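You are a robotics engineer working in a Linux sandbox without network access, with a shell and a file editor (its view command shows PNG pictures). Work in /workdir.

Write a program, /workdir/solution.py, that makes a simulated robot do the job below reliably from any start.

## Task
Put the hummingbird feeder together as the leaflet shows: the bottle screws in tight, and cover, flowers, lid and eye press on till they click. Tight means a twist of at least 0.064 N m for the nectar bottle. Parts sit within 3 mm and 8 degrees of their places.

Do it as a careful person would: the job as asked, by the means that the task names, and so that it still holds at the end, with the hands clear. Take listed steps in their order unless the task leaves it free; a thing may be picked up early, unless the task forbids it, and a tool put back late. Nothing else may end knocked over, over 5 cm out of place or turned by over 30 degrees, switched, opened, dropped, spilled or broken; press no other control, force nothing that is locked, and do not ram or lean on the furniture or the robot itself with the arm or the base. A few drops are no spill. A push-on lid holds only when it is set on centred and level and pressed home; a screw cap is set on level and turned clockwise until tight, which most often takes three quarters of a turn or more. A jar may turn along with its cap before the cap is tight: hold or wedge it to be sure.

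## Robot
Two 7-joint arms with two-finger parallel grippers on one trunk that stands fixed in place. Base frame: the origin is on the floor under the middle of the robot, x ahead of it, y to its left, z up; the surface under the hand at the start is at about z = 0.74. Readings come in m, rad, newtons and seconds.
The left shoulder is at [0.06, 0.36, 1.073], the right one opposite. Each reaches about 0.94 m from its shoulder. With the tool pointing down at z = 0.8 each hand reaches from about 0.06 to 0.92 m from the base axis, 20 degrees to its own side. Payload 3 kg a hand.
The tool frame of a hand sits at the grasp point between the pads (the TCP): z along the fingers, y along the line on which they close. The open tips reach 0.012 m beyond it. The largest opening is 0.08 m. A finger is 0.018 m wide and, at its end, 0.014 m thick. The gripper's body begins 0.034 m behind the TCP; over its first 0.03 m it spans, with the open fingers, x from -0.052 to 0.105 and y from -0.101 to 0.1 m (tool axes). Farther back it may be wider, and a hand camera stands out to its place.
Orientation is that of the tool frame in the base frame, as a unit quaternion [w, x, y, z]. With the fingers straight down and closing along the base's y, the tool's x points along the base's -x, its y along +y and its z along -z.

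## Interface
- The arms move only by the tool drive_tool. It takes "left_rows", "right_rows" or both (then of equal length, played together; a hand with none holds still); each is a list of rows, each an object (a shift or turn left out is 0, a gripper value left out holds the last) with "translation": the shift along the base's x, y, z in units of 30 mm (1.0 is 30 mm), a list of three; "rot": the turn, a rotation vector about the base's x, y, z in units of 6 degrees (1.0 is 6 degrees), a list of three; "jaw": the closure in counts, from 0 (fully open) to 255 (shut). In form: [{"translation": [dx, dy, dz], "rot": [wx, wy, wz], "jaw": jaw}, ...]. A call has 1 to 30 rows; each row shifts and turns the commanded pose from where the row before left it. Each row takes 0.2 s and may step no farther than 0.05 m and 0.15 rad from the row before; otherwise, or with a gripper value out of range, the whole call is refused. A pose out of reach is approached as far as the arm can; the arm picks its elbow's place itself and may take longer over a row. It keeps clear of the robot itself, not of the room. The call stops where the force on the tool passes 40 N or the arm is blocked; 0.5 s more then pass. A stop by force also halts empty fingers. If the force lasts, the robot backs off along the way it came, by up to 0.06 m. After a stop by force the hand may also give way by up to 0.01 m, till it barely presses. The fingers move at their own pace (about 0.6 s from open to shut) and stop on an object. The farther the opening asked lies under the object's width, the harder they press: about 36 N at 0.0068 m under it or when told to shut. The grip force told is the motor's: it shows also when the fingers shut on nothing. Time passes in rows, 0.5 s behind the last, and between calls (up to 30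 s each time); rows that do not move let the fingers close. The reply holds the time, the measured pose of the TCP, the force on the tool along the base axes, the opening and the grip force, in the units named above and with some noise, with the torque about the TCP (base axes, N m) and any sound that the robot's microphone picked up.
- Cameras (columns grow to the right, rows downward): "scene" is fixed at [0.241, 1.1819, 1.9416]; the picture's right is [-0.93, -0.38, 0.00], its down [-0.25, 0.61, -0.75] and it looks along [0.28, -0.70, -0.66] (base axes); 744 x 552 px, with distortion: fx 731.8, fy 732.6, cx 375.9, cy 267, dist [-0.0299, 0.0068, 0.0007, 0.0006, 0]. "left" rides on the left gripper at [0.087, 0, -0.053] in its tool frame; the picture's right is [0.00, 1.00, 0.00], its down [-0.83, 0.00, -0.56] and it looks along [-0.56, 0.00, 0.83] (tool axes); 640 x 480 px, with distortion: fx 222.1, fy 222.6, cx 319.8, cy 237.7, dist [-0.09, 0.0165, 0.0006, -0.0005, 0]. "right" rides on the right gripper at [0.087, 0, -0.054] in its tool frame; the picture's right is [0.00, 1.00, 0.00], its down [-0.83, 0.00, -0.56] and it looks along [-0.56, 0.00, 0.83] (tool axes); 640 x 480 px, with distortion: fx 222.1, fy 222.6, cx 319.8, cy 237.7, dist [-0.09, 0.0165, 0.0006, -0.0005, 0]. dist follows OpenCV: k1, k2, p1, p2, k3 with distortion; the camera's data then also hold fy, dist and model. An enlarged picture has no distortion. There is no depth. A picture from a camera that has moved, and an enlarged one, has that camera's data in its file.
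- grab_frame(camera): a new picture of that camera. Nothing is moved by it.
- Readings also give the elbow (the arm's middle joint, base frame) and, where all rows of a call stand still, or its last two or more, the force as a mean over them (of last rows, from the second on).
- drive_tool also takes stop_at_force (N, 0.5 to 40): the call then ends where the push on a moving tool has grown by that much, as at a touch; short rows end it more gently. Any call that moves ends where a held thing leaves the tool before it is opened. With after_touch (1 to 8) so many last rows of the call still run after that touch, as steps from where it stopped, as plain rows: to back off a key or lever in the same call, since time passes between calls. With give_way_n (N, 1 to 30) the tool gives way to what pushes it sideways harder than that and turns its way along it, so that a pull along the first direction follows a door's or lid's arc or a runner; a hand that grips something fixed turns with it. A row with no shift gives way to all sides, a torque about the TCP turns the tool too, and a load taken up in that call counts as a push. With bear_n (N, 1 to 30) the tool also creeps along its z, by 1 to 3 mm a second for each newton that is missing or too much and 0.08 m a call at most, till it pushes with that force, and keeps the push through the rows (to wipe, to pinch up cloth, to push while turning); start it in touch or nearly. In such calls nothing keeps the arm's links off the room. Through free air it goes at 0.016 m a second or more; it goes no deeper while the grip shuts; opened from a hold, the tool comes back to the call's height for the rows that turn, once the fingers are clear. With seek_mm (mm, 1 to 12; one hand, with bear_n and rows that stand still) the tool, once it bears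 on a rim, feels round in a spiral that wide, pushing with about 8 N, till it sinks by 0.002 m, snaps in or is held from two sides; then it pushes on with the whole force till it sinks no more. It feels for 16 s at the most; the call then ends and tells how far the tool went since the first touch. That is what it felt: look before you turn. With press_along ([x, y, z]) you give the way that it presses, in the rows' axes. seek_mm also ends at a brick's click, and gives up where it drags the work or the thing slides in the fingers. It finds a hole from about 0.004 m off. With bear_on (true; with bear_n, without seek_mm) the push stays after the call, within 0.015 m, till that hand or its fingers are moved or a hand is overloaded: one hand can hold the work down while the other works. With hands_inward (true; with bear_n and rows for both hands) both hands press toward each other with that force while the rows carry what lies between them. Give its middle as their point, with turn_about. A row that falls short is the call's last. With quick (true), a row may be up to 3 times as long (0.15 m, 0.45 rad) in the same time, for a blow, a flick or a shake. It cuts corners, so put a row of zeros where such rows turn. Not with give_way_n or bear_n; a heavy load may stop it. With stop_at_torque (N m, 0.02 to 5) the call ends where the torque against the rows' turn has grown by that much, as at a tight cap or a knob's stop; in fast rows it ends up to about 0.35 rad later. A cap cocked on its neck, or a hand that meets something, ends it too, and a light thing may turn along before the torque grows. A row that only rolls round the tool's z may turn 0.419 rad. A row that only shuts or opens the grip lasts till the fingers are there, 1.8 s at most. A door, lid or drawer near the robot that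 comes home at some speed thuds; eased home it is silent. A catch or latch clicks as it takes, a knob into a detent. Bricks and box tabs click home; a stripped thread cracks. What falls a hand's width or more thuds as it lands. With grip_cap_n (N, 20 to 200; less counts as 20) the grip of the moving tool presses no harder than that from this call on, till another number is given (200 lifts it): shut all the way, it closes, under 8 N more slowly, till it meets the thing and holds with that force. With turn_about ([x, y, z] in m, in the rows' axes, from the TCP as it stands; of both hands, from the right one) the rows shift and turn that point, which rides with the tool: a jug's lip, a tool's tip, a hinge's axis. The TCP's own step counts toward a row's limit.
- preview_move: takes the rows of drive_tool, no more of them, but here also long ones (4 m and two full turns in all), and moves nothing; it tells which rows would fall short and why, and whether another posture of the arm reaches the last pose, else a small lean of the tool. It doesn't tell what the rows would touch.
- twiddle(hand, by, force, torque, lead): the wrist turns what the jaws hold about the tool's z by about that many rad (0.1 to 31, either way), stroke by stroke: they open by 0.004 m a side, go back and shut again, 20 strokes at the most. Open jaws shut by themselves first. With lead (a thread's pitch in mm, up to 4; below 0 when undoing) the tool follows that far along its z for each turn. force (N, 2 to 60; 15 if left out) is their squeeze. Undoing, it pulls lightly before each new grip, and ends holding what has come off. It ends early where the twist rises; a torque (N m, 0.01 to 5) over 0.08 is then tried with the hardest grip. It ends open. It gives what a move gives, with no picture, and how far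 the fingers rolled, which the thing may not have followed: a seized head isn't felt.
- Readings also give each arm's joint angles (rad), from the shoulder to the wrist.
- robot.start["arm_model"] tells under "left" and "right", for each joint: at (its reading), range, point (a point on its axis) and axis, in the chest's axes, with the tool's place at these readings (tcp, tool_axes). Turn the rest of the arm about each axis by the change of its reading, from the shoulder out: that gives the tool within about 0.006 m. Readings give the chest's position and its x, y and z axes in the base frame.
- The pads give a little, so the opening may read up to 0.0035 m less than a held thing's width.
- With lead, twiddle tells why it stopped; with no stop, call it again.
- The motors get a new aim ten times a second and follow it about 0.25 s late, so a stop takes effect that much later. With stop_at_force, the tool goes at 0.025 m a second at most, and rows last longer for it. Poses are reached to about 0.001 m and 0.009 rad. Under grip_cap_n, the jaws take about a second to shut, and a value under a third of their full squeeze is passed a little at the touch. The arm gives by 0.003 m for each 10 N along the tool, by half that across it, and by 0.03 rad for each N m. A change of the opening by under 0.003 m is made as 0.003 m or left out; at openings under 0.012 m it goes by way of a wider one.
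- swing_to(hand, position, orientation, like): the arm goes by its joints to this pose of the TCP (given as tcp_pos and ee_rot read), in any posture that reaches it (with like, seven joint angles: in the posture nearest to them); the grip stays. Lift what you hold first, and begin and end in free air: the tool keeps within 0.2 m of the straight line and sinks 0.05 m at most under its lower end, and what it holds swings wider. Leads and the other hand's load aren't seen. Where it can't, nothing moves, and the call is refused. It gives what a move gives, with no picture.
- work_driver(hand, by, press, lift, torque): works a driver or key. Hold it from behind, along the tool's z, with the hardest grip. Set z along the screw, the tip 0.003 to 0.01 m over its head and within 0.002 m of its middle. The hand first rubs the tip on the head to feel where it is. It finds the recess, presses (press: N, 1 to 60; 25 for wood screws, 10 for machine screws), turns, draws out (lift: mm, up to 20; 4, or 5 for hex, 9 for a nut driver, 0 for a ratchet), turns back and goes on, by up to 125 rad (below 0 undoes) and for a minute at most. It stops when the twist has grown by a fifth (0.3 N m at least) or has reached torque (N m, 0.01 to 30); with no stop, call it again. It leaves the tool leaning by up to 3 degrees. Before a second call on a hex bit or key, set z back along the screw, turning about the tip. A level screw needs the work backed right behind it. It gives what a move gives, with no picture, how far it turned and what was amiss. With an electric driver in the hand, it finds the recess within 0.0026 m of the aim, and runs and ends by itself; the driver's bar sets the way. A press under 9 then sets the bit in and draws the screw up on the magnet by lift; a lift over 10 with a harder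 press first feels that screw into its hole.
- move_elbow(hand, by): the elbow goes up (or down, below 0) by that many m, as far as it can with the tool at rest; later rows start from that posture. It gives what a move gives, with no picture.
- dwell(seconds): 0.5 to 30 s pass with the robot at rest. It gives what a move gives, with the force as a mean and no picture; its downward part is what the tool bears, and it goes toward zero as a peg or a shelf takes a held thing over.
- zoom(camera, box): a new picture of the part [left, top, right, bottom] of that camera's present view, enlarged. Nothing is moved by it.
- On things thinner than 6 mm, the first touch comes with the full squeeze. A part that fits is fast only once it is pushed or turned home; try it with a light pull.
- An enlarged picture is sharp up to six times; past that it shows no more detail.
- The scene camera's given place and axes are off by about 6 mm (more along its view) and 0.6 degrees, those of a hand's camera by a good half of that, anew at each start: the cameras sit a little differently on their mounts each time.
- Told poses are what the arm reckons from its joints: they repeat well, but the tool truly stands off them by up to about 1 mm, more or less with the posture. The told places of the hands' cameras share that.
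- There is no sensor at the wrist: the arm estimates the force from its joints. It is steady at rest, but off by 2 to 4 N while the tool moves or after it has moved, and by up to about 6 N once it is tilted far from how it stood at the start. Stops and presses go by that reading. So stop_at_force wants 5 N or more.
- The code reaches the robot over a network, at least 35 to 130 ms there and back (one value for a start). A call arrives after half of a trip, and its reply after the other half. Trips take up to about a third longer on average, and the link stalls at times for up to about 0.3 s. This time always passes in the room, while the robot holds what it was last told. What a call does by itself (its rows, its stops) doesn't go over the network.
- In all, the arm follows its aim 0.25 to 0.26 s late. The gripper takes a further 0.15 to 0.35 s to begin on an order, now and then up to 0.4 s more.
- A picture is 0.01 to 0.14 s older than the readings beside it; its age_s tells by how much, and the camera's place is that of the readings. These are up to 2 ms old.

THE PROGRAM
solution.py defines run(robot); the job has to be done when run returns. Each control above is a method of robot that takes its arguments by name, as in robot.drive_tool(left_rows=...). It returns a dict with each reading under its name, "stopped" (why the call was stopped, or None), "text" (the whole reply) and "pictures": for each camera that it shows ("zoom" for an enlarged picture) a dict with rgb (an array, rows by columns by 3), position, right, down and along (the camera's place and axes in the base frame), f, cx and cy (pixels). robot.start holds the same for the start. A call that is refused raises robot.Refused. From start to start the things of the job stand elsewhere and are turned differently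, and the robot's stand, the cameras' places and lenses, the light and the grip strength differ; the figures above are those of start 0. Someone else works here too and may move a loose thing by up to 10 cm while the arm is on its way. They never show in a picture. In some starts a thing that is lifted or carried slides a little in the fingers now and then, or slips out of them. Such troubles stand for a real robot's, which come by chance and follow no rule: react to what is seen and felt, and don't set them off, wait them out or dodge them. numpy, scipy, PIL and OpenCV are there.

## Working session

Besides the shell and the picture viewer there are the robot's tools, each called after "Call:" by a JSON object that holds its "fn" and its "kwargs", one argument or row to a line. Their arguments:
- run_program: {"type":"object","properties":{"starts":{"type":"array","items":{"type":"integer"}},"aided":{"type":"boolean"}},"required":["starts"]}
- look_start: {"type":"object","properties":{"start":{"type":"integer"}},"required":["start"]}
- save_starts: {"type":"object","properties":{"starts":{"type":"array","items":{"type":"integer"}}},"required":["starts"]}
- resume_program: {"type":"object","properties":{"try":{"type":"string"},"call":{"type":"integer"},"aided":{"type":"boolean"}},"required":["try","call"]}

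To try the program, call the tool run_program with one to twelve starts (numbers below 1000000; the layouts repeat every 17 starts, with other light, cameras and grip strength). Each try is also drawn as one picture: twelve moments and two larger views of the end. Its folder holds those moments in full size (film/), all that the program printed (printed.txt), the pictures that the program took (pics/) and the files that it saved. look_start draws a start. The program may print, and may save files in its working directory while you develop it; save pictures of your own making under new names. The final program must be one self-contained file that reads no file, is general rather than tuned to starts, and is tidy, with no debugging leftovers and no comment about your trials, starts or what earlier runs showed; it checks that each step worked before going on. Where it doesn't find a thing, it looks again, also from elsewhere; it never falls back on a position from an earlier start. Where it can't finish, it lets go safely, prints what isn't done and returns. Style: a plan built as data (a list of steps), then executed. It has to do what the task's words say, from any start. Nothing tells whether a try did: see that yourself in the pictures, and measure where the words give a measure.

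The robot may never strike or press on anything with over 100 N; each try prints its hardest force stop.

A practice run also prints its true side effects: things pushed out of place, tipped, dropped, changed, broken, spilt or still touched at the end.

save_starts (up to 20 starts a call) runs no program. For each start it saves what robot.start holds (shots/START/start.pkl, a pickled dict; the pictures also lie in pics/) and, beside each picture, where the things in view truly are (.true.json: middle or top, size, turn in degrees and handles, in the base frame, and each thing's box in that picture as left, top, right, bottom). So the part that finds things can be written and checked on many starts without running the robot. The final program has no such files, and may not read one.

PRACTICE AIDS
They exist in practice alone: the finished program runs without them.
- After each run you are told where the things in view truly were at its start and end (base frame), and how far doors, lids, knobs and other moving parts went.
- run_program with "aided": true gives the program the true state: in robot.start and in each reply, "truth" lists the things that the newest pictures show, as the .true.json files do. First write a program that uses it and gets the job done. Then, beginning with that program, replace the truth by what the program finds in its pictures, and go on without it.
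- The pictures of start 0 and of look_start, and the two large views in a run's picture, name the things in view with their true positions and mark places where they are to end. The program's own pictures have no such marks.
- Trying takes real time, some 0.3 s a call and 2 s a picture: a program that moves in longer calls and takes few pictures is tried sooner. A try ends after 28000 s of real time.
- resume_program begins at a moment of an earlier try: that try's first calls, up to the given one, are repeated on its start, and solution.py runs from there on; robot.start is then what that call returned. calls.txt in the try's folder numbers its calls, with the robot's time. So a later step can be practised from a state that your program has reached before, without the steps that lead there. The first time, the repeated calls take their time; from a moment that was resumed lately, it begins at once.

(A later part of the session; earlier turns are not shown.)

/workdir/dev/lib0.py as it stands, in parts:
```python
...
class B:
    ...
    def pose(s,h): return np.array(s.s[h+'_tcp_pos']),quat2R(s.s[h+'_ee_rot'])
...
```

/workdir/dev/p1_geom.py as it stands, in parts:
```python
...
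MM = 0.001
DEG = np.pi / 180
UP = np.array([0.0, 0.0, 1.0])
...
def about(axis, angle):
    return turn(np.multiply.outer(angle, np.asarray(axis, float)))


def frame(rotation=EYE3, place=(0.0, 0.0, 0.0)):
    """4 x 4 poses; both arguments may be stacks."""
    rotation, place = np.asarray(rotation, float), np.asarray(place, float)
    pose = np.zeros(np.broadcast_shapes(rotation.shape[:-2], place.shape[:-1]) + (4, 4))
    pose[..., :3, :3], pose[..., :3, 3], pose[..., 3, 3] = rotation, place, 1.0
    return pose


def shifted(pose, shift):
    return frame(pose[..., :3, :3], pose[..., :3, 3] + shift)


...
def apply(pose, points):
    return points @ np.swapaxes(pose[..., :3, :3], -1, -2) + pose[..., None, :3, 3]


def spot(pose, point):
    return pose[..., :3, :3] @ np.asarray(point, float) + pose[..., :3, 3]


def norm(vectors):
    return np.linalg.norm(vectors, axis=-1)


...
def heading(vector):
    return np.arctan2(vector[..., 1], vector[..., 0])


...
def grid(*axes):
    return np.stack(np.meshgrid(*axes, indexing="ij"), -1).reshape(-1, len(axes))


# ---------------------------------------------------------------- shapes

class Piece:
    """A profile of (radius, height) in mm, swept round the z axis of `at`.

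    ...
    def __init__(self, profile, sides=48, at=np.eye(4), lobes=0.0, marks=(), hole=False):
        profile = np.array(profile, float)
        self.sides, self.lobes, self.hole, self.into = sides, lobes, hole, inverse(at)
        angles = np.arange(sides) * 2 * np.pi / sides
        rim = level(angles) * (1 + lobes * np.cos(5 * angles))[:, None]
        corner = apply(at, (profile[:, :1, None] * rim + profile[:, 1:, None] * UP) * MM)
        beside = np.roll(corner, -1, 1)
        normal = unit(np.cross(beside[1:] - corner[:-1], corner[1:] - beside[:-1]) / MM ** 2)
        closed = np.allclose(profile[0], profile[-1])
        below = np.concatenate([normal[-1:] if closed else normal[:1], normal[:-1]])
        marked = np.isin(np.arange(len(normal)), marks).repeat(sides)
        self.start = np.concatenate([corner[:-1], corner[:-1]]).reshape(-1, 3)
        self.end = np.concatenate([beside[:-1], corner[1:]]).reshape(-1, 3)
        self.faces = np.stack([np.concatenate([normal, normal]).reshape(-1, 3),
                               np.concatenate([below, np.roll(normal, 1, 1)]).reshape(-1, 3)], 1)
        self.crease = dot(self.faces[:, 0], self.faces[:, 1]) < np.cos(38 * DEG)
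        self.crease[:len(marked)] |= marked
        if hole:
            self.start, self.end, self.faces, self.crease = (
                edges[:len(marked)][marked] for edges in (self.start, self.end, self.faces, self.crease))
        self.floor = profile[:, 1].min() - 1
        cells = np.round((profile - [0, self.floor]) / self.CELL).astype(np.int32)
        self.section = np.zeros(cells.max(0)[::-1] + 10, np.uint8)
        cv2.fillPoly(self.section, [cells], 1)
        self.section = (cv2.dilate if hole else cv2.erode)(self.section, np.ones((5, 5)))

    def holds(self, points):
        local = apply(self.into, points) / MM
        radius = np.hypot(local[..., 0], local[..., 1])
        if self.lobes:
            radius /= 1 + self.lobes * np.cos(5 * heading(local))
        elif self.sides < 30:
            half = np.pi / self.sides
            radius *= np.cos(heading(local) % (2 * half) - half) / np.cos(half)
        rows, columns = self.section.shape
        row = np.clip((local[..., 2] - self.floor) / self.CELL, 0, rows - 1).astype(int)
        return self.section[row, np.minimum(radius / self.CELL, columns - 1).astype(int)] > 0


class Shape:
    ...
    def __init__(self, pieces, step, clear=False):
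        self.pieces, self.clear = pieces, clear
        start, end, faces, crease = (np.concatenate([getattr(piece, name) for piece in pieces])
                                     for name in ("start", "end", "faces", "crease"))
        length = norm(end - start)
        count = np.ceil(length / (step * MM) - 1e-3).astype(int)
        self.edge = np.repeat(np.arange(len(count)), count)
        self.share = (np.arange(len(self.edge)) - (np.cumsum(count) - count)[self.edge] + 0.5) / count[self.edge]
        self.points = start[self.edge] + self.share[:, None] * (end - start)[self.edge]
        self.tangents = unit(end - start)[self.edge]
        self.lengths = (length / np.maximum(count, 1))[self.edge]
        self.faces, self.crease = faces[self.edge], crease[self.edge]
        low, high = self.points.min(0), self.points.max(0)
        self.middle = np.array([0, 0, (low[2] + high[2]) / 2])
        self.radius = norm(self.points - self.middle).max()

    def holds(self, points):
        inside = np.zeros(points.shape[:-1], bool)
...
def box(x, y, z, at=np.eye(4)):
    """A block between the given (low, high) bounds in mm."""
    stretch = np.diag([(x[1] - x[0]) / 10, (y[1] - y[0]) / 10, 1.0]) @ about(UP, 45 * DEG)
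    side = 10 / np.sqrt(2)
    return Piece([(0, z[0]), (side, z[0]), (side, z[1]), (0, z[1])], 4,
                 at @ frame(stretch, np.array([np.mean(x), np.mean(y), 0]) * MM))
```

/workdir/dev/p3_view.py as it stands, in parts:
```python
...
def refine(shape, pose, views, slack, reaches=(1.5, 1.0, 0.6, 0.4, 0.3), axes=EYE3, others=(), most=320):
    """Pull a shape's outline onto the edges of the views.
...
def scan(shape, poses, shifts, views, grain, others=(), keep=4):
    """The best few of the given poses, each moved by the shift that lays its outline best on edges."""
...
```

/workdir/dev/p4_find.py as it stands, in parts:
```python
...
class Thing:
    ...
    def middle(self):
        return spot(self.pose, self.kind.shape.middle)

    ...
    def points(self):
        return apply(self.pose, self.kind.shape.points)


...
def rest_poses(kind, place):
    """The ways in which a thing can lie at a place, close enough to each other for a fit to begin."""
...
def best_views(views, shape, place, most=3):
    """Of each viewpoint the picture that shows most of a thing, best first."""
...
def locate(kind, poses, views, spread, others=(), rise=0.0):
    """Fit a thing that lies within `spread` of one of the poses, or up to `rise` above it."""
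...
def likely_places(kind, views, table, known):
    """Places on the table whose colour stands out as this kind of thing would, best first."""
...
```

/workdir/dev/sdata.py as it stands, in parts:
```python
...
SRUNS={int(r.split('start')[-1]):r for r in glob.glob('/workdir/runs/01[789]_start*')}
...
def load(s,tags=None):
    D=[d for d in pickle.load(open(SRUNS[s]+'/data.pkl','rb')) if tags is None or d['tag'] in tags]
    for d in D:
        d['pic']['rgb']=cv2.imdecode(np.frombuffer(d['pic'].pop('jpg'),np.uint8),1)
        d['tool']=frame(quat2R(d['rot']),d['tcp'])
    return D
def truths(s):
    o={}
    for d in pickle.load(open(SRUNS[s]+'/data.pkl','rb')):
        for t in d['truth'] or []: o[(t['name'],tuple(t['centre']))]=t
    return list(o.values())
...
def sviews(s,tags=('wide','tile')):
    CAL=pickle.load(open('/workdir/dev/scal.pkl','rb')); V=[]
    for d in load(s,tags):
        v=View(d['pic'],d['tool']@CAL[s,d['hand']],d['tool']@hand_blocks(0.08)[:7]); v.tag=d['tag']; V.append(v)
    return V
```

```bash
cd /workdir/dev; cat lib0.py c1.py; cat ../tools_layout.py | head -60; python -c "
exec(open('p1_geom.py').read());exec(open('p2_parts.py').read());exec(open('p3_view.py').read());exec(open('sdata.py').read())
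for t in truths(0): print({k:v for k,v in t.items() if k!='box'})
"
```

```text
import numpy as np, pickle, time
from scipy.spatial.transform import Rotation as Rot
DOWN=np.diag([-1.,1,-1])
def quat2R(q): return Rot.from_quat([q[1],q[2],q[3],q[0]]).as_matrix()
def R2quat(R):
    q=Rot.from_matrix(R).as_quat(); return [float(q[3]),float(q[0]),float(q[1]),float(q[2])]
def rv(v): return Rot.from_rotvec(np.array(v,float)).as_matrix()
def rz(a): return rv([0,0,np.radians(a)])
def jaw(gap): return int(np.clip(round(255*(1-gap/0.08)),0,255))
class B:
    def __init__(s,robot):
        s.r=robot; s.s=dict(robot.start); s.truth=robot.start.get('truth')
    def call(s,name,verbose=False,**k):
        r=getattr(s.r,name)(**k); s.s.update(r)
        if verbose: print('>>',name,{a:b for a,b in k.items() if 'rows' not in a},'\n  ',r['text'].replace('\n',' | '),'\n   stopped:',r['stopped'], list(r.get('pictures',{})))
        return r
    def pose(s,h): return np.array(s.s[h+'_tcp_pos']),quat2R(s.s[h+'_ee_rot'])
    def rows(s,h,p,R=None,step=0.04,astep=0.14,gap=None,n=None):
        p0,R0=s.pose(h); R=R0 if R is None else R
        d=np.array(p)-p0; w=Rot.from_matrix(R@R0.T).as_rotvec()
        n=n or int(max(1,np.ceil(np.linalg.norm(d)/step),np.ceil(np.linalg.norm(w)/astep)))
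        rows=[{'translation':(d/n/0.03).tolist(),'rot':(np.degrees(w)/n/6).tolist()} for _ in range(n)]
        if gap is not None: rows[0]['jaw']=jaw(gap)
        return rows
    def move(s,h,p,R=None,verbose=False,step=0.04,astep=0.14,gap=None,**k):
        rows=s.rows(h,p,R,step,astep,gap)
        for i in range(0,len(rows),30):
            r=s.call('drive_tool',verbose,**{h+'_rows':rows[i:i+30]},**k)
            if r['stopped']: print('STOPPED',r['stopped'][:100]); break
        return r
    def grip(s,h,gap,verbose=False,**k):
        return s.call('drive_tool',verbose,**{h+'_rows':[{'jaw':jaw(gap)}]},**k)
    def find(s,name,all=False):
        r=s.call('grab_frame',camera='scene')
        T=[t for t in r['truth'] if name in t['name']]
        return T if all else T[0]
    def zoom_at(s,cam,X,half):
        c=s.cam(cam); d=np.array(X)-c['position']; x,y,z=d@c['right'],d@c['down'],d@c['along']
        x/=z;y/=z;r2=x*x+y*y;k=1+c['dist'][0]*r2+c['dist'][1]*r2*r2
        u,v=c['cx']+c['f']*x*k,c['cy']+c['f']*y*k
        h=max(half*c['f']/z,20)
        H,W=c['rgb'].shape[:2]
        return s.call('zoom',camera=cam,box=[int(max(0,u-h*4/3)),int(max(0,v-h)),int(min(W,u+h*4/3)),int(min(H,v+h))])
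    def cam(s,cam):
        if not hasattr(s,'c0'):
            s.c0={}
            st=s.r.start
            for c in ('scene','left','right'):
                p=st.get('pictures',{}).get(c)
                if p is None: p=s.call('grab_frame',camera=c)['pictures'][c]
                p=dict(p)
                if c!='scene':
                    t,R=np.array(st[c+'_tcp_pos']),quat2R(st[c+'_ee_rot'])
                    p['position']=R.T@(p['position']-t)
                    for a in ('right','down','along'): p[a]=R.T@p[a]
                s.c0[c]=p
        p=dict(s.c0[cam])
        if cam!='scene':
            t,R=s.pose(cam); p['position']=R@p['position']+t
            for a in ('right','down','along'): p[a]=R@p[a]
        return p
    def say(s,tag,h,r):
        keep=[l for l in r['text'].split('\n') if not (l.startswith(('left','right','chest','clock')))]
        print(f"[{tag}] t={s.s['clock']} p={s.s[h+'_tcp_pos']} F={s.s[h+'_wrist_force']} M={s.s[h+'_ft_torque']} gap={s.s[h+'_finger_gap']} g={s.s[h+'_grip_force']} stop={(r['stopped'] or '')[:70]}",[l for l in keep if l!=r['stopped']], [k for k in r if not k.startswith(('left','right','chest','clock','text','stopped','truth','pictures'))])
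    def tr(s,*names):
        r=s.call('grab_frame',camera='scene')
        print('   truth:',[(t['name'].split()[-1],t['centre'],t['yaw'],t['tilt']) for t in r['truth'] if any(n in t['name'] for n in names)])
    def still(s,h,n,**k):
        return s.call('drive_tool',**{h+'_rows':[{'translation':[0,0,0]}]*n},**k)

import pickle
def aim(yaw, tilt=0.0):
    return about(UP, yaw) @ about([0, 1, 0], tilt) @ DOWN
def run(robot):
    b=B(robot); b.cam('left'); data=[]; n=[0]
    def look(tag,h,pts,**k):
        c=b.cam(h); R=np.array([c['right'],c['down'],c['along']]).T
        px=View(c,frame(R,c['position'])).project(np.array(pts)); lo,hi=px.min(0),px.max(0)
        mid=(lo+hi)/2; half=np.maximum((hi-lo)/2,[52,39])
        lo,hi=np.clip(mid-half,0,[640,480]),np.clip(mid+half,0,[640,480])
        r=b.call('zoom',camera=h,box=[int(v) for v in (*lo,*hi)]); p=dict(r['pictures']['zoom'])
        p['jpg']=cv2.imencode('.png',p.pop('rgb'))[1].tobytes()
        data.append(dict(tag=tag,hand=h,pic=p,tcp=b.s[h+'_tcp_pos'],rot=b.s[h+'_ee_rot'],gap=b.s[h+'_finger_gap'],truth=r.get('truth'),**k))
    for h,sg,ys in (('left',1,(0.08,0.28,0.48)),('right',-1,(-0.12,-0.32,-0.52))):
        if h=='left': b.move('right',[0.48,-0.5,1.03],DOWN)
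        R=aim(-sg*90*DEG,18*DEG)
        for i,y in enumerate(ys):
            p=np.array([0.70,y,1.10])-R@np.array([0.087,0,-0.054])
            b.move(h,p,R); b.call('dwell',seconds=0.5)
            T=frame(b.pose(h)[1],b.pose(h)[0]); yc=y-sg*0.03
            if i!=1:
                look('fing',h,apply(T,grid([-.012,.016],[-.062,.062],[-.03,.012])),st=i)
            look('wide',h,grid([0.47,1.0],[yc-0.17,yc+0.17],[0.74]),st=i)
            look('tile',h,grid([0.47,0.79],[yc-0.12,yc+0.12],[0.74]),st=i)
            look('tile',h,grid([0.69,1.0],[yc-0.12,yc+0.12],[0.74]),st=i)
        b.move(h,[0.48,0.5*sg,1.03],DOWN)
    pickle.dump(data,open('data.pkl','wb'))
import json,pickle,glob
for s in range(17):
    d=pickle.load(open(f'shots/{s}/start.pkl','rb'))
    print('==',s,d['left_tcp_pos'],d['right_tcp_pos'],d['chest position'], d['scene']['position'] if 'scene' in d else d['pictures']['scene']['position'])
    seen={}
    for c in ('scene','left','right'):
        for t in json.load(open(f'shots/{s}/pics/000_{c}.true.json'))['things']:
            seen[(t['name'],tuple(t['centre']))]=t
    for k,t in sorted(seen.items()):
        print('  ',t['name'],t['centre'],t['size'],t['yaw'],t['tilt'],t['foot_top_z'],{a:b for a,b in t.items() if a not in('name','centre','size','yaw','tilt','foot_top_z','box')} or '')
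{'name': 'feeder basin', 'centre': [0.74, 0.09, 0.754], 'size': [0.175, 0.175, 0.028], 'yaw': -90.0, 'tilt': 0, 'foot_top_z': [0.74, 0.768]}
{'name': 'float valve', 'centre': [0.874, 0.33, 0.751], 'size': [0.023, 0.023, 0.023], 'yaw': -119.0, 'tilt': 0, 'foot_top_z': [0.74, 0.763]}
{'name': 'feeder cover', 'centre': [0.736, 0.262, 0.757], 'size': [0.12, 0.12, 0.034], 'yaw': -174.0, 'tilt': 0, 'foot_top_z': [0.74, 0.774]}
{'name': 'feeder flower', 'centre': [0.546, -0.083, 0.752], 'size': [0.024, 0.024, 0.024], 'yaw': 72.0, 'tilt': 0, 'foot_top_z': [0.74, 0.764]}
{'name': 'feeder flower', 'centre': [0.769, -0.175, 0.752], 'size': [0.024, 0.024, 0.024], 'yaw': 87.0, 'tilt': 90, 'foot_top_z': [0.735, 0.768]}
{'name': 'feeder flower', 'centre': [0.617, 0.002, 0.752], 'size': [0.024, 0.024, 0.024], 'yaw': 42.0, 'tilt': 0, 'foot_top_z': [0.74, 0.764]}
{'name': 'feeder flower', 'centre': [0.869, -0.028, 0.752], 'size': [0.024, 0.024, 0.024], 'yaw': 28.0, 'tilt': 0, 'foot_top_z': [0.74, 0.764]}
{'name': 'feeder flower', 'centre': [0.802, -0.207, 0.752], 'size': [0.024, 0.024, 0.024], 'yaw': 61.0, 'tilt': 0, 'foot_top_z': [0.74, 0.764]}
{'name': 'nectar bottle', 'centre': [0.758, -0.346, 0.766], 'size': [0.052, 0.052, 0.116], 'yaw': -48.0, 'tilt': 90, 'foot_top_z': [0.74, 0.792]}
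{'name': 'bottle lid', 'centre': [0.57, 0.353, 0.751], 'size': [0.054, 0.054, 0.023], 'yaw': 38.0, 'tilt': 0, 'foot_top_z': [0.74, 0.763]}
{'name': 'hanging eye', 'centre': [0.681, -0.05, 0.747], 'size': [0.03, 0.015, 0.055], 'yaw': -111.0, 'tilt': 100, 'foot_top_z': [0.734, 0.76]}
{'name': 'parts board', 'centre': [0.651, -0.146, 0.751], 'size': [0.17, 0.11, 0.022], 'yaw': -100.0, 'tilt': 0, 'foot_top_z': [0.74, 0.762]}
{'name': 'parts board', 'centre': [0.82, -0.125, 0.751], 'size': [0.09, 0.09, 0.022], 'yaw': -90.0, 'tilt': 0, 'foot_top_z': [0.74, 0.762]}
{'name': 'leaflet', 'centre': [1.024, 0.0, 0.873], 'size': [0.42, 0.193, 0.265], 'yaw': -94.0, 'tilt': 0, 'foot_top_z': [0.74, 1.005]}
```

View /workdir/start0/pics/000_scene.png

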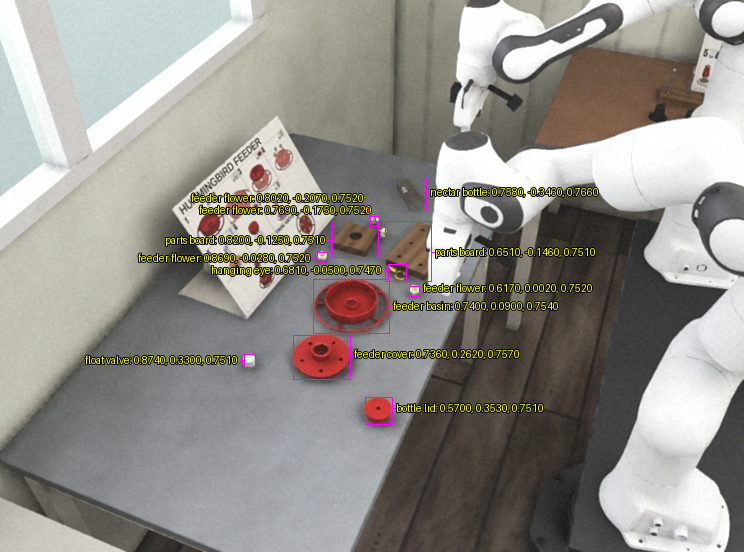

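```bash
cd /workdir; ls runs | head -60; ls runs/00[1-3]*/pics | head -80
```

```text
002_start16
003_start2
004_start4
005_start4
006_start12
006_start15
006_start9
007_start2
008_start2
009_start2
010_start2
011_start2
012_start2
013_start2
014_start2
015_start2
016_start2
017_start0
017_start1
018_start19
018_start20
018_start21
018_start22
018_start23
018_start24
018_start25
018_start26
018_start27
018_start28
018_start29
018_start30
019_start31
019_start32
019_start33
runs/002_start16/pics:
000_left.json
000_left.png
000_right.json
000_right.png
000_scene.json
000_scene.png
001_zoom.json
001_zoom.png
002_zoom.json
002_zoom.png
003_zoom.json
003_zoom.png
004_zoom.json
004_zoom.png
005_zoom.json
005_zoom.png
006_zoom.json
006_zoom.png
007_zoom.json
007_zoom.png
008_zoom.json
008_zoom.png
009_zoom.json
009_zoom.png
010_zoom.json
010_zoom.png
011_zoom.json
011_zoom.png
012_zoom.json
012_zoom.png
013_zoom.json
013_zoom.png
014_zoom.json
014_zoom.png
015_zoom.json
015_zoom.png
016_zoom.json
016_zoom.png
017_zoom.json
017_zoom.png
018_zoom.json
018_zoom.png

runs/003_start2/pics:
000_left.json
000_left.png
000_right.json
000_right.png
000_scene.json
000_scene.png
003_left.json
003_left.png
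005_zoom.json
005_zoom.png
006_zoom.json
006_zoom.png
009_zoom.json
009_zoom.png
010_zoom.json
010_zoom.png
012_zoom.json
012_zoom.png
013_zoom.json
013_zoom.png
```

```bash
cd /workdir; python - <<'E'
import cv2,glob,numpy as np
fs=sorted(glob.glob('runs/002_start16/pics/*zoom.png'))
ims=[cv2.resize(cv2.imread(f),(320,240)) for f in fs]
for f,im in zip(fs,ims): cv2.putText(im,f.split('/')[-1][:3],(5,20),0,0.6,(0,255,0),2)
while len(ims)%5: ims.append(ims[0]*0)
cv2.imwrite('/tmp/a.png',np.vstack([np.hstack(ims[i:i+5]) for i in range(0,len(ims),5)]))
E
ls runs runs/001*; 
```

```text
runs:
002_start16
003_start2
004_start4
005_start4
006_start12
006_start15
006_start9
007_start2
008_start2
009_start2
010_start2
011_start2
012_start2
013_start2
014_start2
015_start2
016_start2
017_start0
017_start1
018_start19
018_start20
018_start21
018_start22
018_start23
018_start24
018_start25
018_start26
018_start27
018_start28
018_start29
018_start30
019_start31
019_start32
019_start33ls: cannot access 'runs/001*': No such file or directory
```

View /tmp/a.png

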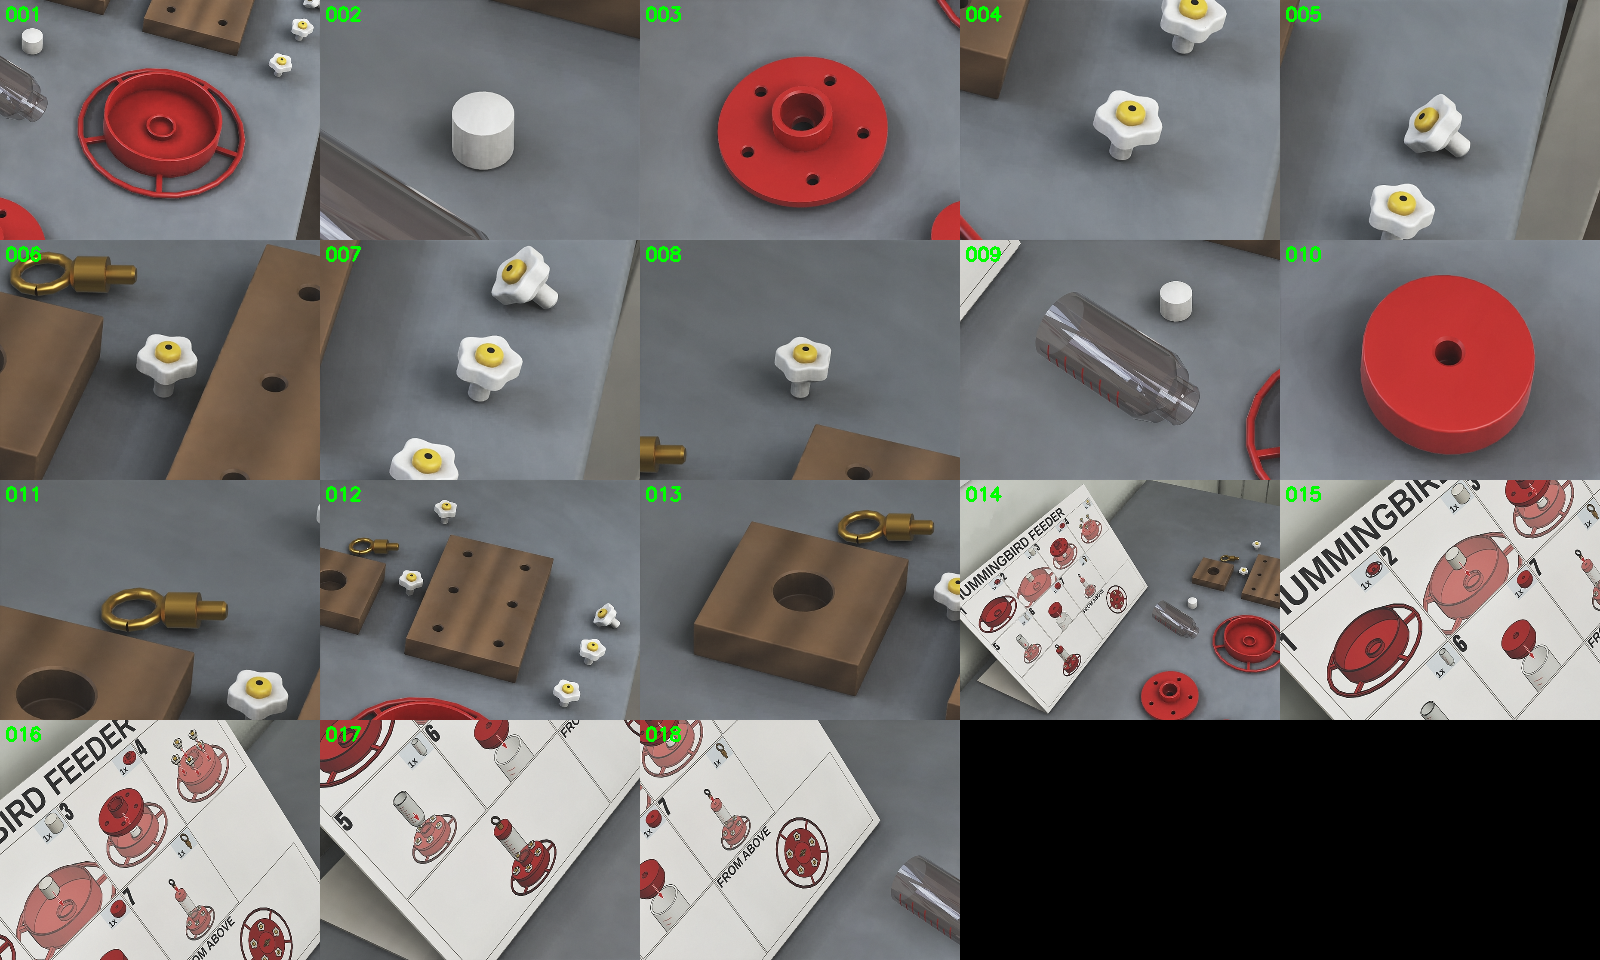

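```bash
cd /workdir; python - <<'E'
import cv2,glob,numpy as np
im=cv2.imread('runs/002_start16/pics/018_zoom.png'); print(im.shape)
g=im.astype(int); m=((g[...,2]-g[...,1])>30).astype(np.uint8)
h,w=m.shape
m[:int(h*0.38)]=0; m[:, :int(w*0.38)]=0; m[:,int(w*0.65):]=0
pts=cv2.convexHull(cv2.findNonZero(m)); (cx,cy),(a,b),ang=cv2.fitEllipse(pts); print(cx,cy,a,b,ang)
t=np.radians(ang); R=np.array([[np.cos(t),-np.sin(t)],[np.sin(t),np.cos(t)]])
A=R@np.diag([a,b])@R.T/600
M=np.hstack([A,(np.array([cx,cy])-A@[400,400])[:,None]])
cv2.imwrite('/tmp/a.png',cv2.warpAffine(im,M,(800,800),flags=cv2.WARP_INVERSE_MAP|cv2.INTER_CUBIC))
E
```

```text
(552, 744, 3)
376.585205078125 305.1618957519531 118.37635040283203 156.46400451660156 168.46621704101562
```

View /tmp/a.png

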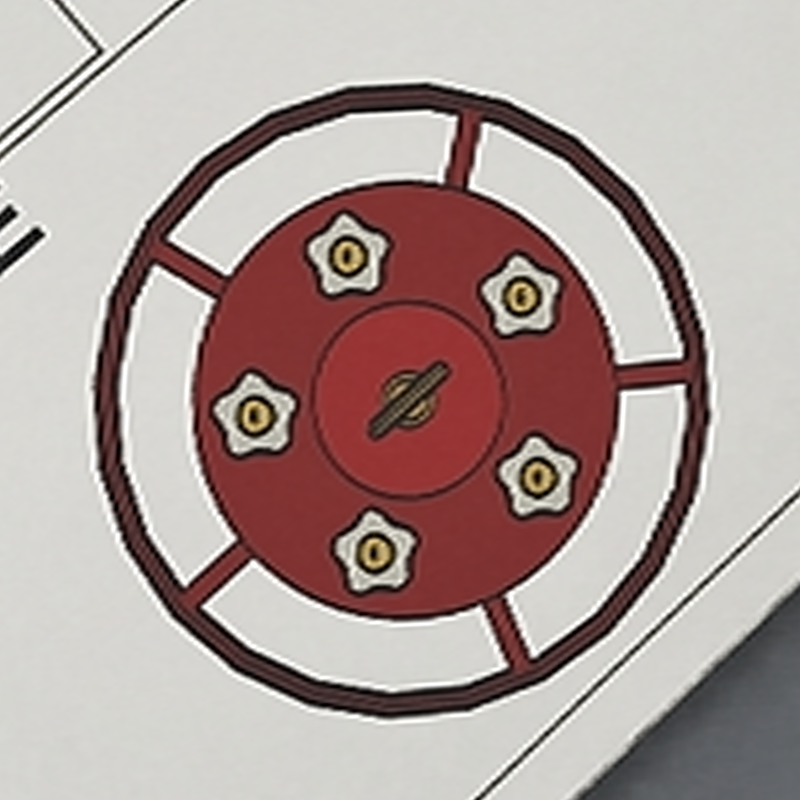

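```bash
cd /workdir/dev; cat > f1.py <<'E'
import sys,time
for f in ('p1_geom','p2_parts','p3_view','p4_find','sdata'): exec(open(f+'.py').read())
TABLE=0.74
NAMES={'feeder basin':BASIN,'float valve':VALVE,'feeder cover':COVER,'feeder flower':FLOWER,'nectar bottle':BOTTLE,'bottle lid':LID,'hanging eye':EYE,'leaflet':LEAFLET}
def tk(t): return NAMES.get(t['name']) or (LONG_BOARD if t['size'][0]>0.1 else SQUARE_BOARD)
def nearest(T,th):
    c=[(norm((np.array(t['centre'])-th.middle)[:2]),t) for t in T if tk(t) is th.kind]
    return min(c,key=lambda p:p[0])
if __name__=='__main__':
  for s in sorted(SRUNS):
    V=sviews(s); T=truths(s); t0=time.time()
    W=[v for v in V if v.tag=='wide']
    poses=[frame(about(UP,a*DEG),(0,0,TABLE)) @ np.eye(4) for a in range(-20,21,4)]
    best=None
    out=[]
    for y in np.arange(-0.3,0.41,0.1):
        ps=[shifted(p,[0.97,y,0]) for p in poses]
        sh=grid(np.arange(-.1,.101,.008),np.arange(-.056,.057,.008),[0])
        for p in scan(LEAFLET.shape,ps,sh,W,8*MM,keep=1):
            m=refine(LEAFLET.shape,p,W,(15,15,1,.2,.2,5),(10,7,4,2,1))
            out.append(m)
    m=max(out,key=lambda m:m.support); th=Thing(LEAFLET,m.pose,m.support)
    t=[t for t in T if t['name']=='leaflet'][0]
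    c=spot(m.pose,[0.0965,0,0])
    print(s,np.round(c[:2]-t['centre'][:2],4),round(np.degrees(heading(m.pose[:3,0]))-t['yaw']-90,1),np.round(sorted([o.support for o in out])[::-1][:4],2),m.seen,round(time.time()-t0,1))
E
python f1.py
```

```text
0 [0.0028 0.0041] -0.3 [0.72 0.56 0.54 0.47] 185 1.2
1 [0.0016 0.001 ] 0.6 [0.75 0.75 0.42 0.41] 204 1.1
19 [ 0.0032 -0.0031] -0.2 [0.85 0.84 0.64 0.57] 171 1.1
20 [0.003  0.0003] 0.8 [0.81 0.81 0.41 0.28] 169 1.1
21 [ 0.0014 -0.0012] -0.2 [0.76 0.76 0.54 0.5 ] 206 1.1
22 [ 0.0008 -0.0003] -0.6 [0.72 0.72 0.54 0.48] 209 1.1
23 [ 0.0007 -0.0007] 0.2 [0.87 0.7  0.58 0.52] 168 1.1
24 [ 0.0031 -0.0005] -0.1 [0.69 0.52 0.5  0.45] 213 1.1
25 [0.0038 0.002 ] -0.2 [0.9  0.83 0.67 0.65] 190 1.2
26 [ 0.001  -0.0015] 0.5 [0.76 0.74 0.58 0.57] 165 1.1
27 [0.0018 0.0014] 0.1 [0.75 0.74 0.48 0.47] 181 1.2
28 [ 0.0011 -0.0003] 0.2 [0.65 0.6  0.59 0.41] 200 1.1Traceback (most recent call last):
  File "/workdir/dev/f1.py", line 23, in <module>
    t=[t for t in T if t['name']=='leaflet'][0]
      ~~~~~~~~~~~~~~~~~~~~~~~~~~~~~~~~~~~~~~^^^
IndexError: list index out of range
```

```bash
cd /workdir/dev; cat >> sdata.py <<'E'
def ltruth(s):
    seen={}
    for c in ('scene','left','right'):
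        for t in json.load(open(f'/workdir/shots/{s%17}/pics/000_{c}.true.json'))['things']: seen[(t['name'],tuple(t['centre']))]=t
    return list(seen.values())
E
cat > f2.py <<'E'
exec(open('f1.py').read().split("if __name__")[0])
def find_leaflet(W):
    out=[]
    for y in np.arange(-0.3,0.41,0.1):
        ps=[frame(about(UP,a*DEG),(0.97,y,TABLE)) for a in range(-20,21,4)]
        sh=grid(np.arange(-.1,.101,.008),np.arange(-.056,.057,.008),[0])
        for p in scan(LEAFLET.shape,ps,sh,W,8*MM,keep=1):
            out.append(refine(LEAFLET.shape,p,W,(15,15,1,.2,.2,5),(10,7,4,2,1)))
    m=max(out,key=lambda m:m.support); return Thing(LEAFLET,m.pose,m.support)
if __name__=='__main__':
  for s in [int(a) for a in sys.argv[1:]] or sorted(SRUNS):
    V=sviews(s); T=truths(s); t0=time.time()
    if len(T)!=14: print('truth count',len(T))
    W=[v for v in V if v.tag=='wide']
    known=[find_leaflet(W)]
    print('==',s)
    for kind in (BASIN,COVER,LONG_BOARD,SQUARE_BOARD,LID,EYE,BOTTLE,FLOWER):
        t0=time.time()
        L=likely_places(kind,W,TABLE,known)
        tt=[t for t in T if tk(t) is kind or (kind is FLOWER and tk(t) is VALVE)]
        rk=[]
        for t in tt:
            d=[norm((p-t['centre'])[:2]) for p in L]; i=int(np.argmin(d)); rk.append((i,round(d[i]*1000)))
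        print(' ',kind.name[:6],len(L),sorted(rk),end='')
    print()
E
python f2.py
```

```text
== 0
  basin 3 [(0, 4)]  cover 3 [(0, 6)]  long b 10 [(0, 17)]  square 13 [(2, 5)]  lid 11 [(0, 1)]  hangin 5 [(0, 7)]  bottle 30 [(0, 10)]  flower 198 [(0, 2), (1, 3), (2, 4), (3, 1), (5, 1), (21, 6)]
== 1
  basin 3 [(0, 2)]  cover 3 [(0, 2)]  long b 12 [(0, 12)]  square 14 [(2, 8)]  lid 11 [(0, 2)]  hangin 6 [(0, 1)]  bottle 35 [(0, 62)]  flower 198 [(0, 1), (1, 1), (2, 3), (3, 5), (6, 3), (7, 1)]
== 19
  basin 3 [(0, 0)]  cover 3 [(0, 13)]  long b 14 [(0, 23)]  square 19 [(2, 3)]  lid 9 [(0, 2)]  hangin 6 [(0, 2)]  bottle 33 [(1, 12)]  flower 187 [(0, 2), (1, 4), (2, 1), (5, 1), (10, 1), (19, 2)]
== 20
  basin 3 [(1, 4)]  cover 3 [(0, 3)]  long b 16 [(0, 24)]  square 17 [(1, 5)]  lid 11 [(0, 2)]  hangin 6 [(0, 7)]  bottle 37 [(3, 7)]  flower 228 [(1, 2), (3, 0), (18, 3), (20, 1), (44, 3), (46, 2)]
== 21
  basin 3 [(0, 1)]  cover 3 [(0, 1)]  long b 10 [(0, 15)]  square 14 [(2, 4)]  lid 11 [(0, 3)]  hangin 6 [(0, 6)]  bottle 34 [(3, 12)]  flower 212 [(0, 0), (1, 1), (3, 2), (6, 1), (8, 1), (9, 3)]
== 22
  basin 3 [(0, 3)]  cover 3 [(0, 1)]  long b 14 [(0, 14)]  square 15 [(0, 5)]  lid 11 [(0, 0)]  hangin 5 [(0, 5)]  bottle 29 [(2, 72)]  flower 208 [(0, 1), (1, 2), (3, 2), (4, 1), (5, 2), (7, 1)]
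== 23
  basin 3 [(1, 8)]  cover 3 [(0, 2)]  long b 13 [(0, 18)]  square 15 [(2, 0)]  lid 9 [(0, 1)]  hangin 6 [(0, 6)]  bottle 29 [(3, 2)]  flower 191 [(1, 1), (2, 2), (3, 2), (4, 3), (5, 0), (7, 1)]
== 24
  basin 3 [(0, 2)]  cover 3 [(0, 4)]  long b 9 [(0, 20)]  square 11 [(2, 3)]  lid 11 [(0, 2)]  hangin 6 [(0, 8)]  bottle 36 [(6, 25)]  flower 226 [(0, 1), (1, 1), (3, 2), (4, 2), (6, 4), (13, 1)]
== 25
  basin 3 [(0, 2)]  cover 3 [(0, 10)]  long b 13 [(0, 22)]  square 16 [(2, 5)]  lid 10 [(0, 2)]  hangin 5 [(0, 7)]  bottle 32 [(15, 8)]  flower 202 [(0, 1), (1, 3), (2, 1), (3, 2), (4, 1), (18, 3)]
== 26
  basin 3 [(1, 17)]  cover 3 [(0, 14)]  long b 12 [(0, 18)]  square 14 [(2, 6)]  lid 7 [(0, 2)]  hangin 6 [(0, 6)]  bottle 28 [(1, 21)]  flower 200 [(1, 1), (2, 2), (12, 3), (13, 1), (24, 2), (45, 3)]
== 27
  basin 3 [(0, 3)]  cover 3 [(0, 3)]  long b 12 [(0, 20)]  square 15 [(2, 3)]  lid 11 [(10, 8)]  hangin 6 [(0, 10)]  bottle 34 [(5, 26)]  flower 201 [(0, 2), (1, 1), (3, 3), (5, 2), (6, 3), (19, 0)]
== 28
  basin 3 [(0, 2)]  cover 3 [(0, 4)]  long b 14 [(0, 22)]  square 17 [(1, 3)]  lid 11 [(0, 2)]  hangin 5 [(0, 10)]  bottle 33 [(4, 13)]  flower 204 [(0, 3), (2, 5), (3, 2), (4, 1), (12, 3), (18, 1)]
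truth count 13
== 29
  basin 3 [(1, 4)]  cover 3 [(0, 1)]  long b 13 [(0, 20)]  square 15 [(2, 0)]  lid 11 [(0, 2)]  hangin 5 [(0, 7)]  bottle 37 [(3, 8)]  flower 241 [(0, 2), (1, 3), (2, 2), (4, 1), (5, 2), (6, 1)]
== 30
  basin 3 [(0, 3)]  cover 3 [(0, 3)]  long b 14 [(0, 18)]  square 16 [(2, 3)]  lid 11 [(0, 1)]  hangin 6 [(0, 8)]  bottle 37 [(6, 32)]  flower 202 [(0, 1), (1, 1), (2, 2), (4, 2), (5, 2), (6, 2)]
== 31
  basin 3 [(0, 1)]  cover 3 [(0, 1)]  long b 13 [(0, 20)]  square 16 [(2, 5)]  lid 11 [(0, 1)]  hangin 6 [(0, 9)]  bottle 35 [(3, 3)]  flower 202 [(0, 1), (1, 2), (2, 1), (4, 0), (9, 3), (12, 4)]
== 32
  basin 3 [(0, 3)]  cover 3 [(0, 4)]  long b 11 [(0, 18)]  square 15 [(2, 0)]  lid 12 [(0, 1)]  hangin 6 [(0, 4)]  bottle 34 [(5, 5)]  flower 201 [(1, 1), (2, 2), (3, 1), (4, 2), (7, 1), (14, 2)]
== 33
  basin 3 [(1, 1)]  cover 3 [(0, 2)]  long b 7 [(0, 15)]  square 13 [(2, 4)]  lid 10 [(0, 1)]  hangin 6 [(0, 10)]  bottle 39 [(6, 2)]  flower 224 [(0, 3), (6, 1), (10, 2), (12, 3), (19, 3), (27, 4)]
```

```bash
cd /workdir/dev; cat > f3.py <<'E'
exec(open('f2.py').read().split("if __name__")[0])
def describe(th,T):
    d,t=nearest(T,th)
    return d,t
if __name__=='__main__':
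  for s in [int(a) for a in sys.argv[1:]] or sorted(SRUNS):
    V=sviews(s); T=ltruth(s); t0=time.time()
    W=[v for v in V if v.tag=='wide']
    known=[find_leaflet(W)]
    print('==',s)
    for kind,n in ((BASIN,3),(COVER,3),(LONG_BOARD,3),(SQUARE_BOARD,4),(LID,11),(EYE,5),(BOTTLE,10)):
        t0=time.time()
        L=likely_places(kind,W,TABLE,known); res=[]
        for p in L[:n]:
            p=np.array([p[0],p[1],TABLE]); vs=best_views(V,kind.shape,p)
            th=locate(kind,list(rest_poses(kind,p)),vs,0.45*kind.shape.radius,[(k.kind.shape,k.pose) for k in known if norm(k.middle-p)<0.2])
            res.append(th)
        good=[th for th in res if nearest(T,th)[0]<0.005]; bad=[th for th in res if th not in good]
        best=max(res,key=lambda t:t.support); d,t=nearest(T,best)
        print(f"  {kind.name[:6]:6} d={d*1000:.1f} dz={(best.middle[2]-t['centre'][2])*1000:.1f} tilt={np.degrees(best.tilt):.0f}/{t['tilt']} good",np.round([g.support for g in good],2),'bad',np.round(sorted([g.support for g in bad])[::-1][:3],2),f'{time.time()-t0:.1f}s')
        known.append(best)
E
python f3.py 0 1 26
```

```text
Traceback (most recent call last):
  File "/workdir/dev/f3.py", line 1, in <module>
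    exec(open('f2.py').read().split("if __name__")[0])
    ~~~~^^^^^^^^^^^^^^^^^^^^^^^^^^^^^^^^^^^^^^^^^^^^^^
  File "<string>", line 1
    exec(open('f1.py').read().split("
                                    ^
SyntaxError: unterminated string literal (detected at line 1)
```

```bash
cd /workdir/dev; cat > dv.py <<'E'
import sys,time,os
os.chdir('/workdir/dev')
for f in ('p1_geom','p2_parts','p3_view','p4_find','sdata'): exec(compile(open(f+'.py').read(),f+'.py','exec'))
TABLE=0.74
NAMES={'feeder basin':BASIN,'float valve':VALVE,'feeder cover':COVER,'feeder flower':FLOWER,'nectar bottle':BOTTLE,'bottle lid':LID,'hanging eye':EYE,'leaflet':LEAFLET}
def tk(t): return NAMES.get(t['name']) or (LONG_BOARD if t['size'][0]>0.1 else SQUARE_BOARD)
def nearest(T,th):
    c=[(norm((np.array(t['centre'])-th.middle)[:2]),t) for t in T if tk(t) is th.kind]
    return min(c,key=lambda p:p[0])
E
python - <<'E'
s=open('/workdir/dev/f2.py').read()
fl=s[s.index('def find_leaflet'):s.index("if __name__=='__main__'")]
t=open('/workdir/dev/f3.py').read().split('\n',1)[1]
open('/workdir/dev/f3.py','w').write("exec(open('/workdir/dev/dv.py').read())\n"+fl+t)
E
python f3.py 0 1 26
```

```text
== 0
  basin  d=0.6 dz=-1.2 tilt=0/0 good [0.81] bad [0.18 0.09] 2.1s
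  cover  d=0.8 dz=0.4 tilt=0/0 good [0.82] bad [0.33 0.11] 1.8s
  long b d=0.2 dz=-0.0 tilt=0/0 good [0.64] bad [0.42 0.23] 3.3s
  square d=0.2 dz=-0.4 tilt=0/0 good [0.77] bad [0.49 0.46 0.36] 1.6s
  lid    d=1.5 dz=0.9 tilt=2/0 good [0.83] bad [0.35 0.35 0.35] 5.1s
  hangin d=1.0 dz=-0.2 tilt=103/100 good [0.6] bad [0.4  0.32 0.32] 1.6s
  bottle d=262.0 dz=0.0 tilt=93/90 good [0.64] bad [0.74 0.59 0.34] 2.9s
== 1
  basin  d=0.6 dz=-0.0 tilt=0/0 good [0.66] bad [0.17 0.07] 1.5s
  cover  d=1.6 dz=-0.5 tilt=0/0 good [0.83] bad [0.33 0.12] 1.2s
  long b d=0.8 dz=-1.5 tilt=0/0 good [0.68] bad [0.38 0.27] 1.6sTraceback (most recent call last):
  File "/workdir/dev/f3.py", line 26, in <module>
    good=[th for th in res if nearest(T,th)[0]<0.005]; bad=[th for th in res if th not in good]
                              ~~~~~~~^^^^^^
  File "<string>", line 9, in nearest
ValueError: min() iterable argument is empty
```

```bash
cd /workdir/dev; python - <<'E'
s=open('p1_geom.py').read()
s=s.replace('''        beside = np.roll(corner, -1, 1)
''','''        self.corner, beside = corner, np.roll(corner, -1, 1)
''')
s=s.replace('''    def holds(self, points):
        local = apply(self.into, points) / MM
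''','''    def skin(self):
        """Points all over the surface, no more than 1.5 mm apart."""
        patches = []
        for low, high in zip(self.corner, self.corner[1:]):
            rows = int(norm(high - low).max() / (1.5 * MM)) + 2
            columns = int(max(norm(ring - np.roll(ring, 1, 0)).max() for ring in (low, high)) / (1.5 * MM)) + 2
            rings = np.linspace(low, high, rows)
            patches.append(np.linspace(rings, np.roll(rings, 1, 1), columns).reshape(-1, 3))
        return np.concatenate(patches)

    def holds(self, points):
        local = apply(self.into, points) / MM
''')
s=s.replace('''        self.radius = norm(self.points - self.middle).max()
''','''        self.radius = norm(self.points - self.middle).max()
        self.skin = thinned(np.concatenate([piece.skin() for piece in pieces if not piece.hole]), 1.2 * MM)
''')
s=s.replace('''

# ---------------------------------------------------------------- shapes
''','''

def thinned(points, spacing):
    """One of the points from each cube of this size."""
    return points[np.unique(np.floor(points / spacing).astype(int) @ [1, 2 ** 12, 2 ** 24], return_index=True)[1]]


# ---------------------------------------------------------------- shapes
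''')
s=s.replace("    return Piece([(0, z[0]), (side, z[0]), (side, z[1]), (0, z[1])], 4,\n                 at @ frame(stretch, np.array([np.mean(x), np.mean(y), 0]) * MM))\n\n","    return Piece([(0, z[0]), (side, z[0]), (side, z[1]), (0, z[1])], 4,\n                 at @ frame(stretch, np.array([np.mean(x), np.mean(y), 0]) * MM))\n")
open('p1_geom.py','w').write(s)
E
cat >> sdata.py <<'E'
def alltruth(s):
    T=truths(s)
    for t in ltruth(s):
        if not any(u['name']==t['name'] and norm(np.array(u['centre'])-t['centre'])<0.02 for u in T): T.append(t)
    return T
E
python - <<'E'
import time; t0=time.time()
exec(open('/workdir/dev/dv.py').read())
print(time.time()-t0)
for k in (BASIN,COVER,VALVE,FLOWER,BOTTLE,LID,EYE,LONG_BOARD,SQUARE_BOARD,LEAFLET): print(k.name,len(k.shape.points),len(k.shape.skin),round(k.shape.radius,4))
for s in sorted(SRUNS):
    T=alltruth(s); b=[t for t in T if t['name']=='feeder basin'][0]['centre']
    print(s,s%17,len(T),b,[round(float(np.hypot(b[0]-.06,b[1]-y)),3) for y in (.36,-.36)])
E
```

```text
0.30395936965942383
basin 7272 29275 0.0873
cover 4664 18802 0.0607
float valve 1056 1293 0.0163
flower 3760 1332 0.0154
bottle 3168 11934 0.0633
lid 3776 5046 0.029
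hanging eye 2536 1390 0.0274
long board 652 31214 0.1016
square board 416 14584 0.0643
leaflet 596 126058 0.3138
0 0 14 [0.74, 0.09, 0.754] [0.732, 0.815]
1 1 14 [0.767, -0.004, 0.754] [0.795, 0.792]
19 2 14 [0.74, -0.01, 0.754] [0.774, 0.765]
20 3 14 [0.772, 0.007, 0.754] [0.795, 0.801]
21 4 14 [0.699, 0.156, 0.754] [0.671, 0.821]
22 5 14 [0.785, 0.071, 0.754] [0.78, 0.843]
23 6 14 [0.825, 0.103, 0.754] [0.807, 0.894]
24 7 14 [0.728, 0.246, 0.754] [0.678, 0.902]
25 8 14 [0.818, -0.004, 0.754] [0.841, 0.837]
26 9 14 [0.833, 0.069, 0.754] [0.826, 0.884]
27 10 14 [0.74, 0.058, 0.754] [0.744, 0.798]
28 11 14 [0.772, 0.008, 0.754] [0.794, 0.801]
29 12 13 [0.838, 0.201, 0.754] [0.794, 0.959]
30 13 14 [0.738, 0.154, 0.754] [0.709, 0.851]
31 14 14 [0.687, -0.024, 0.754] [0.735, 0.711]
32 15 14 [0.634, 0.12, 0.754] [0.622, 0.748]
33 16 14 [0.666, 0.067, 0.754] [0.673, 0.741]
```

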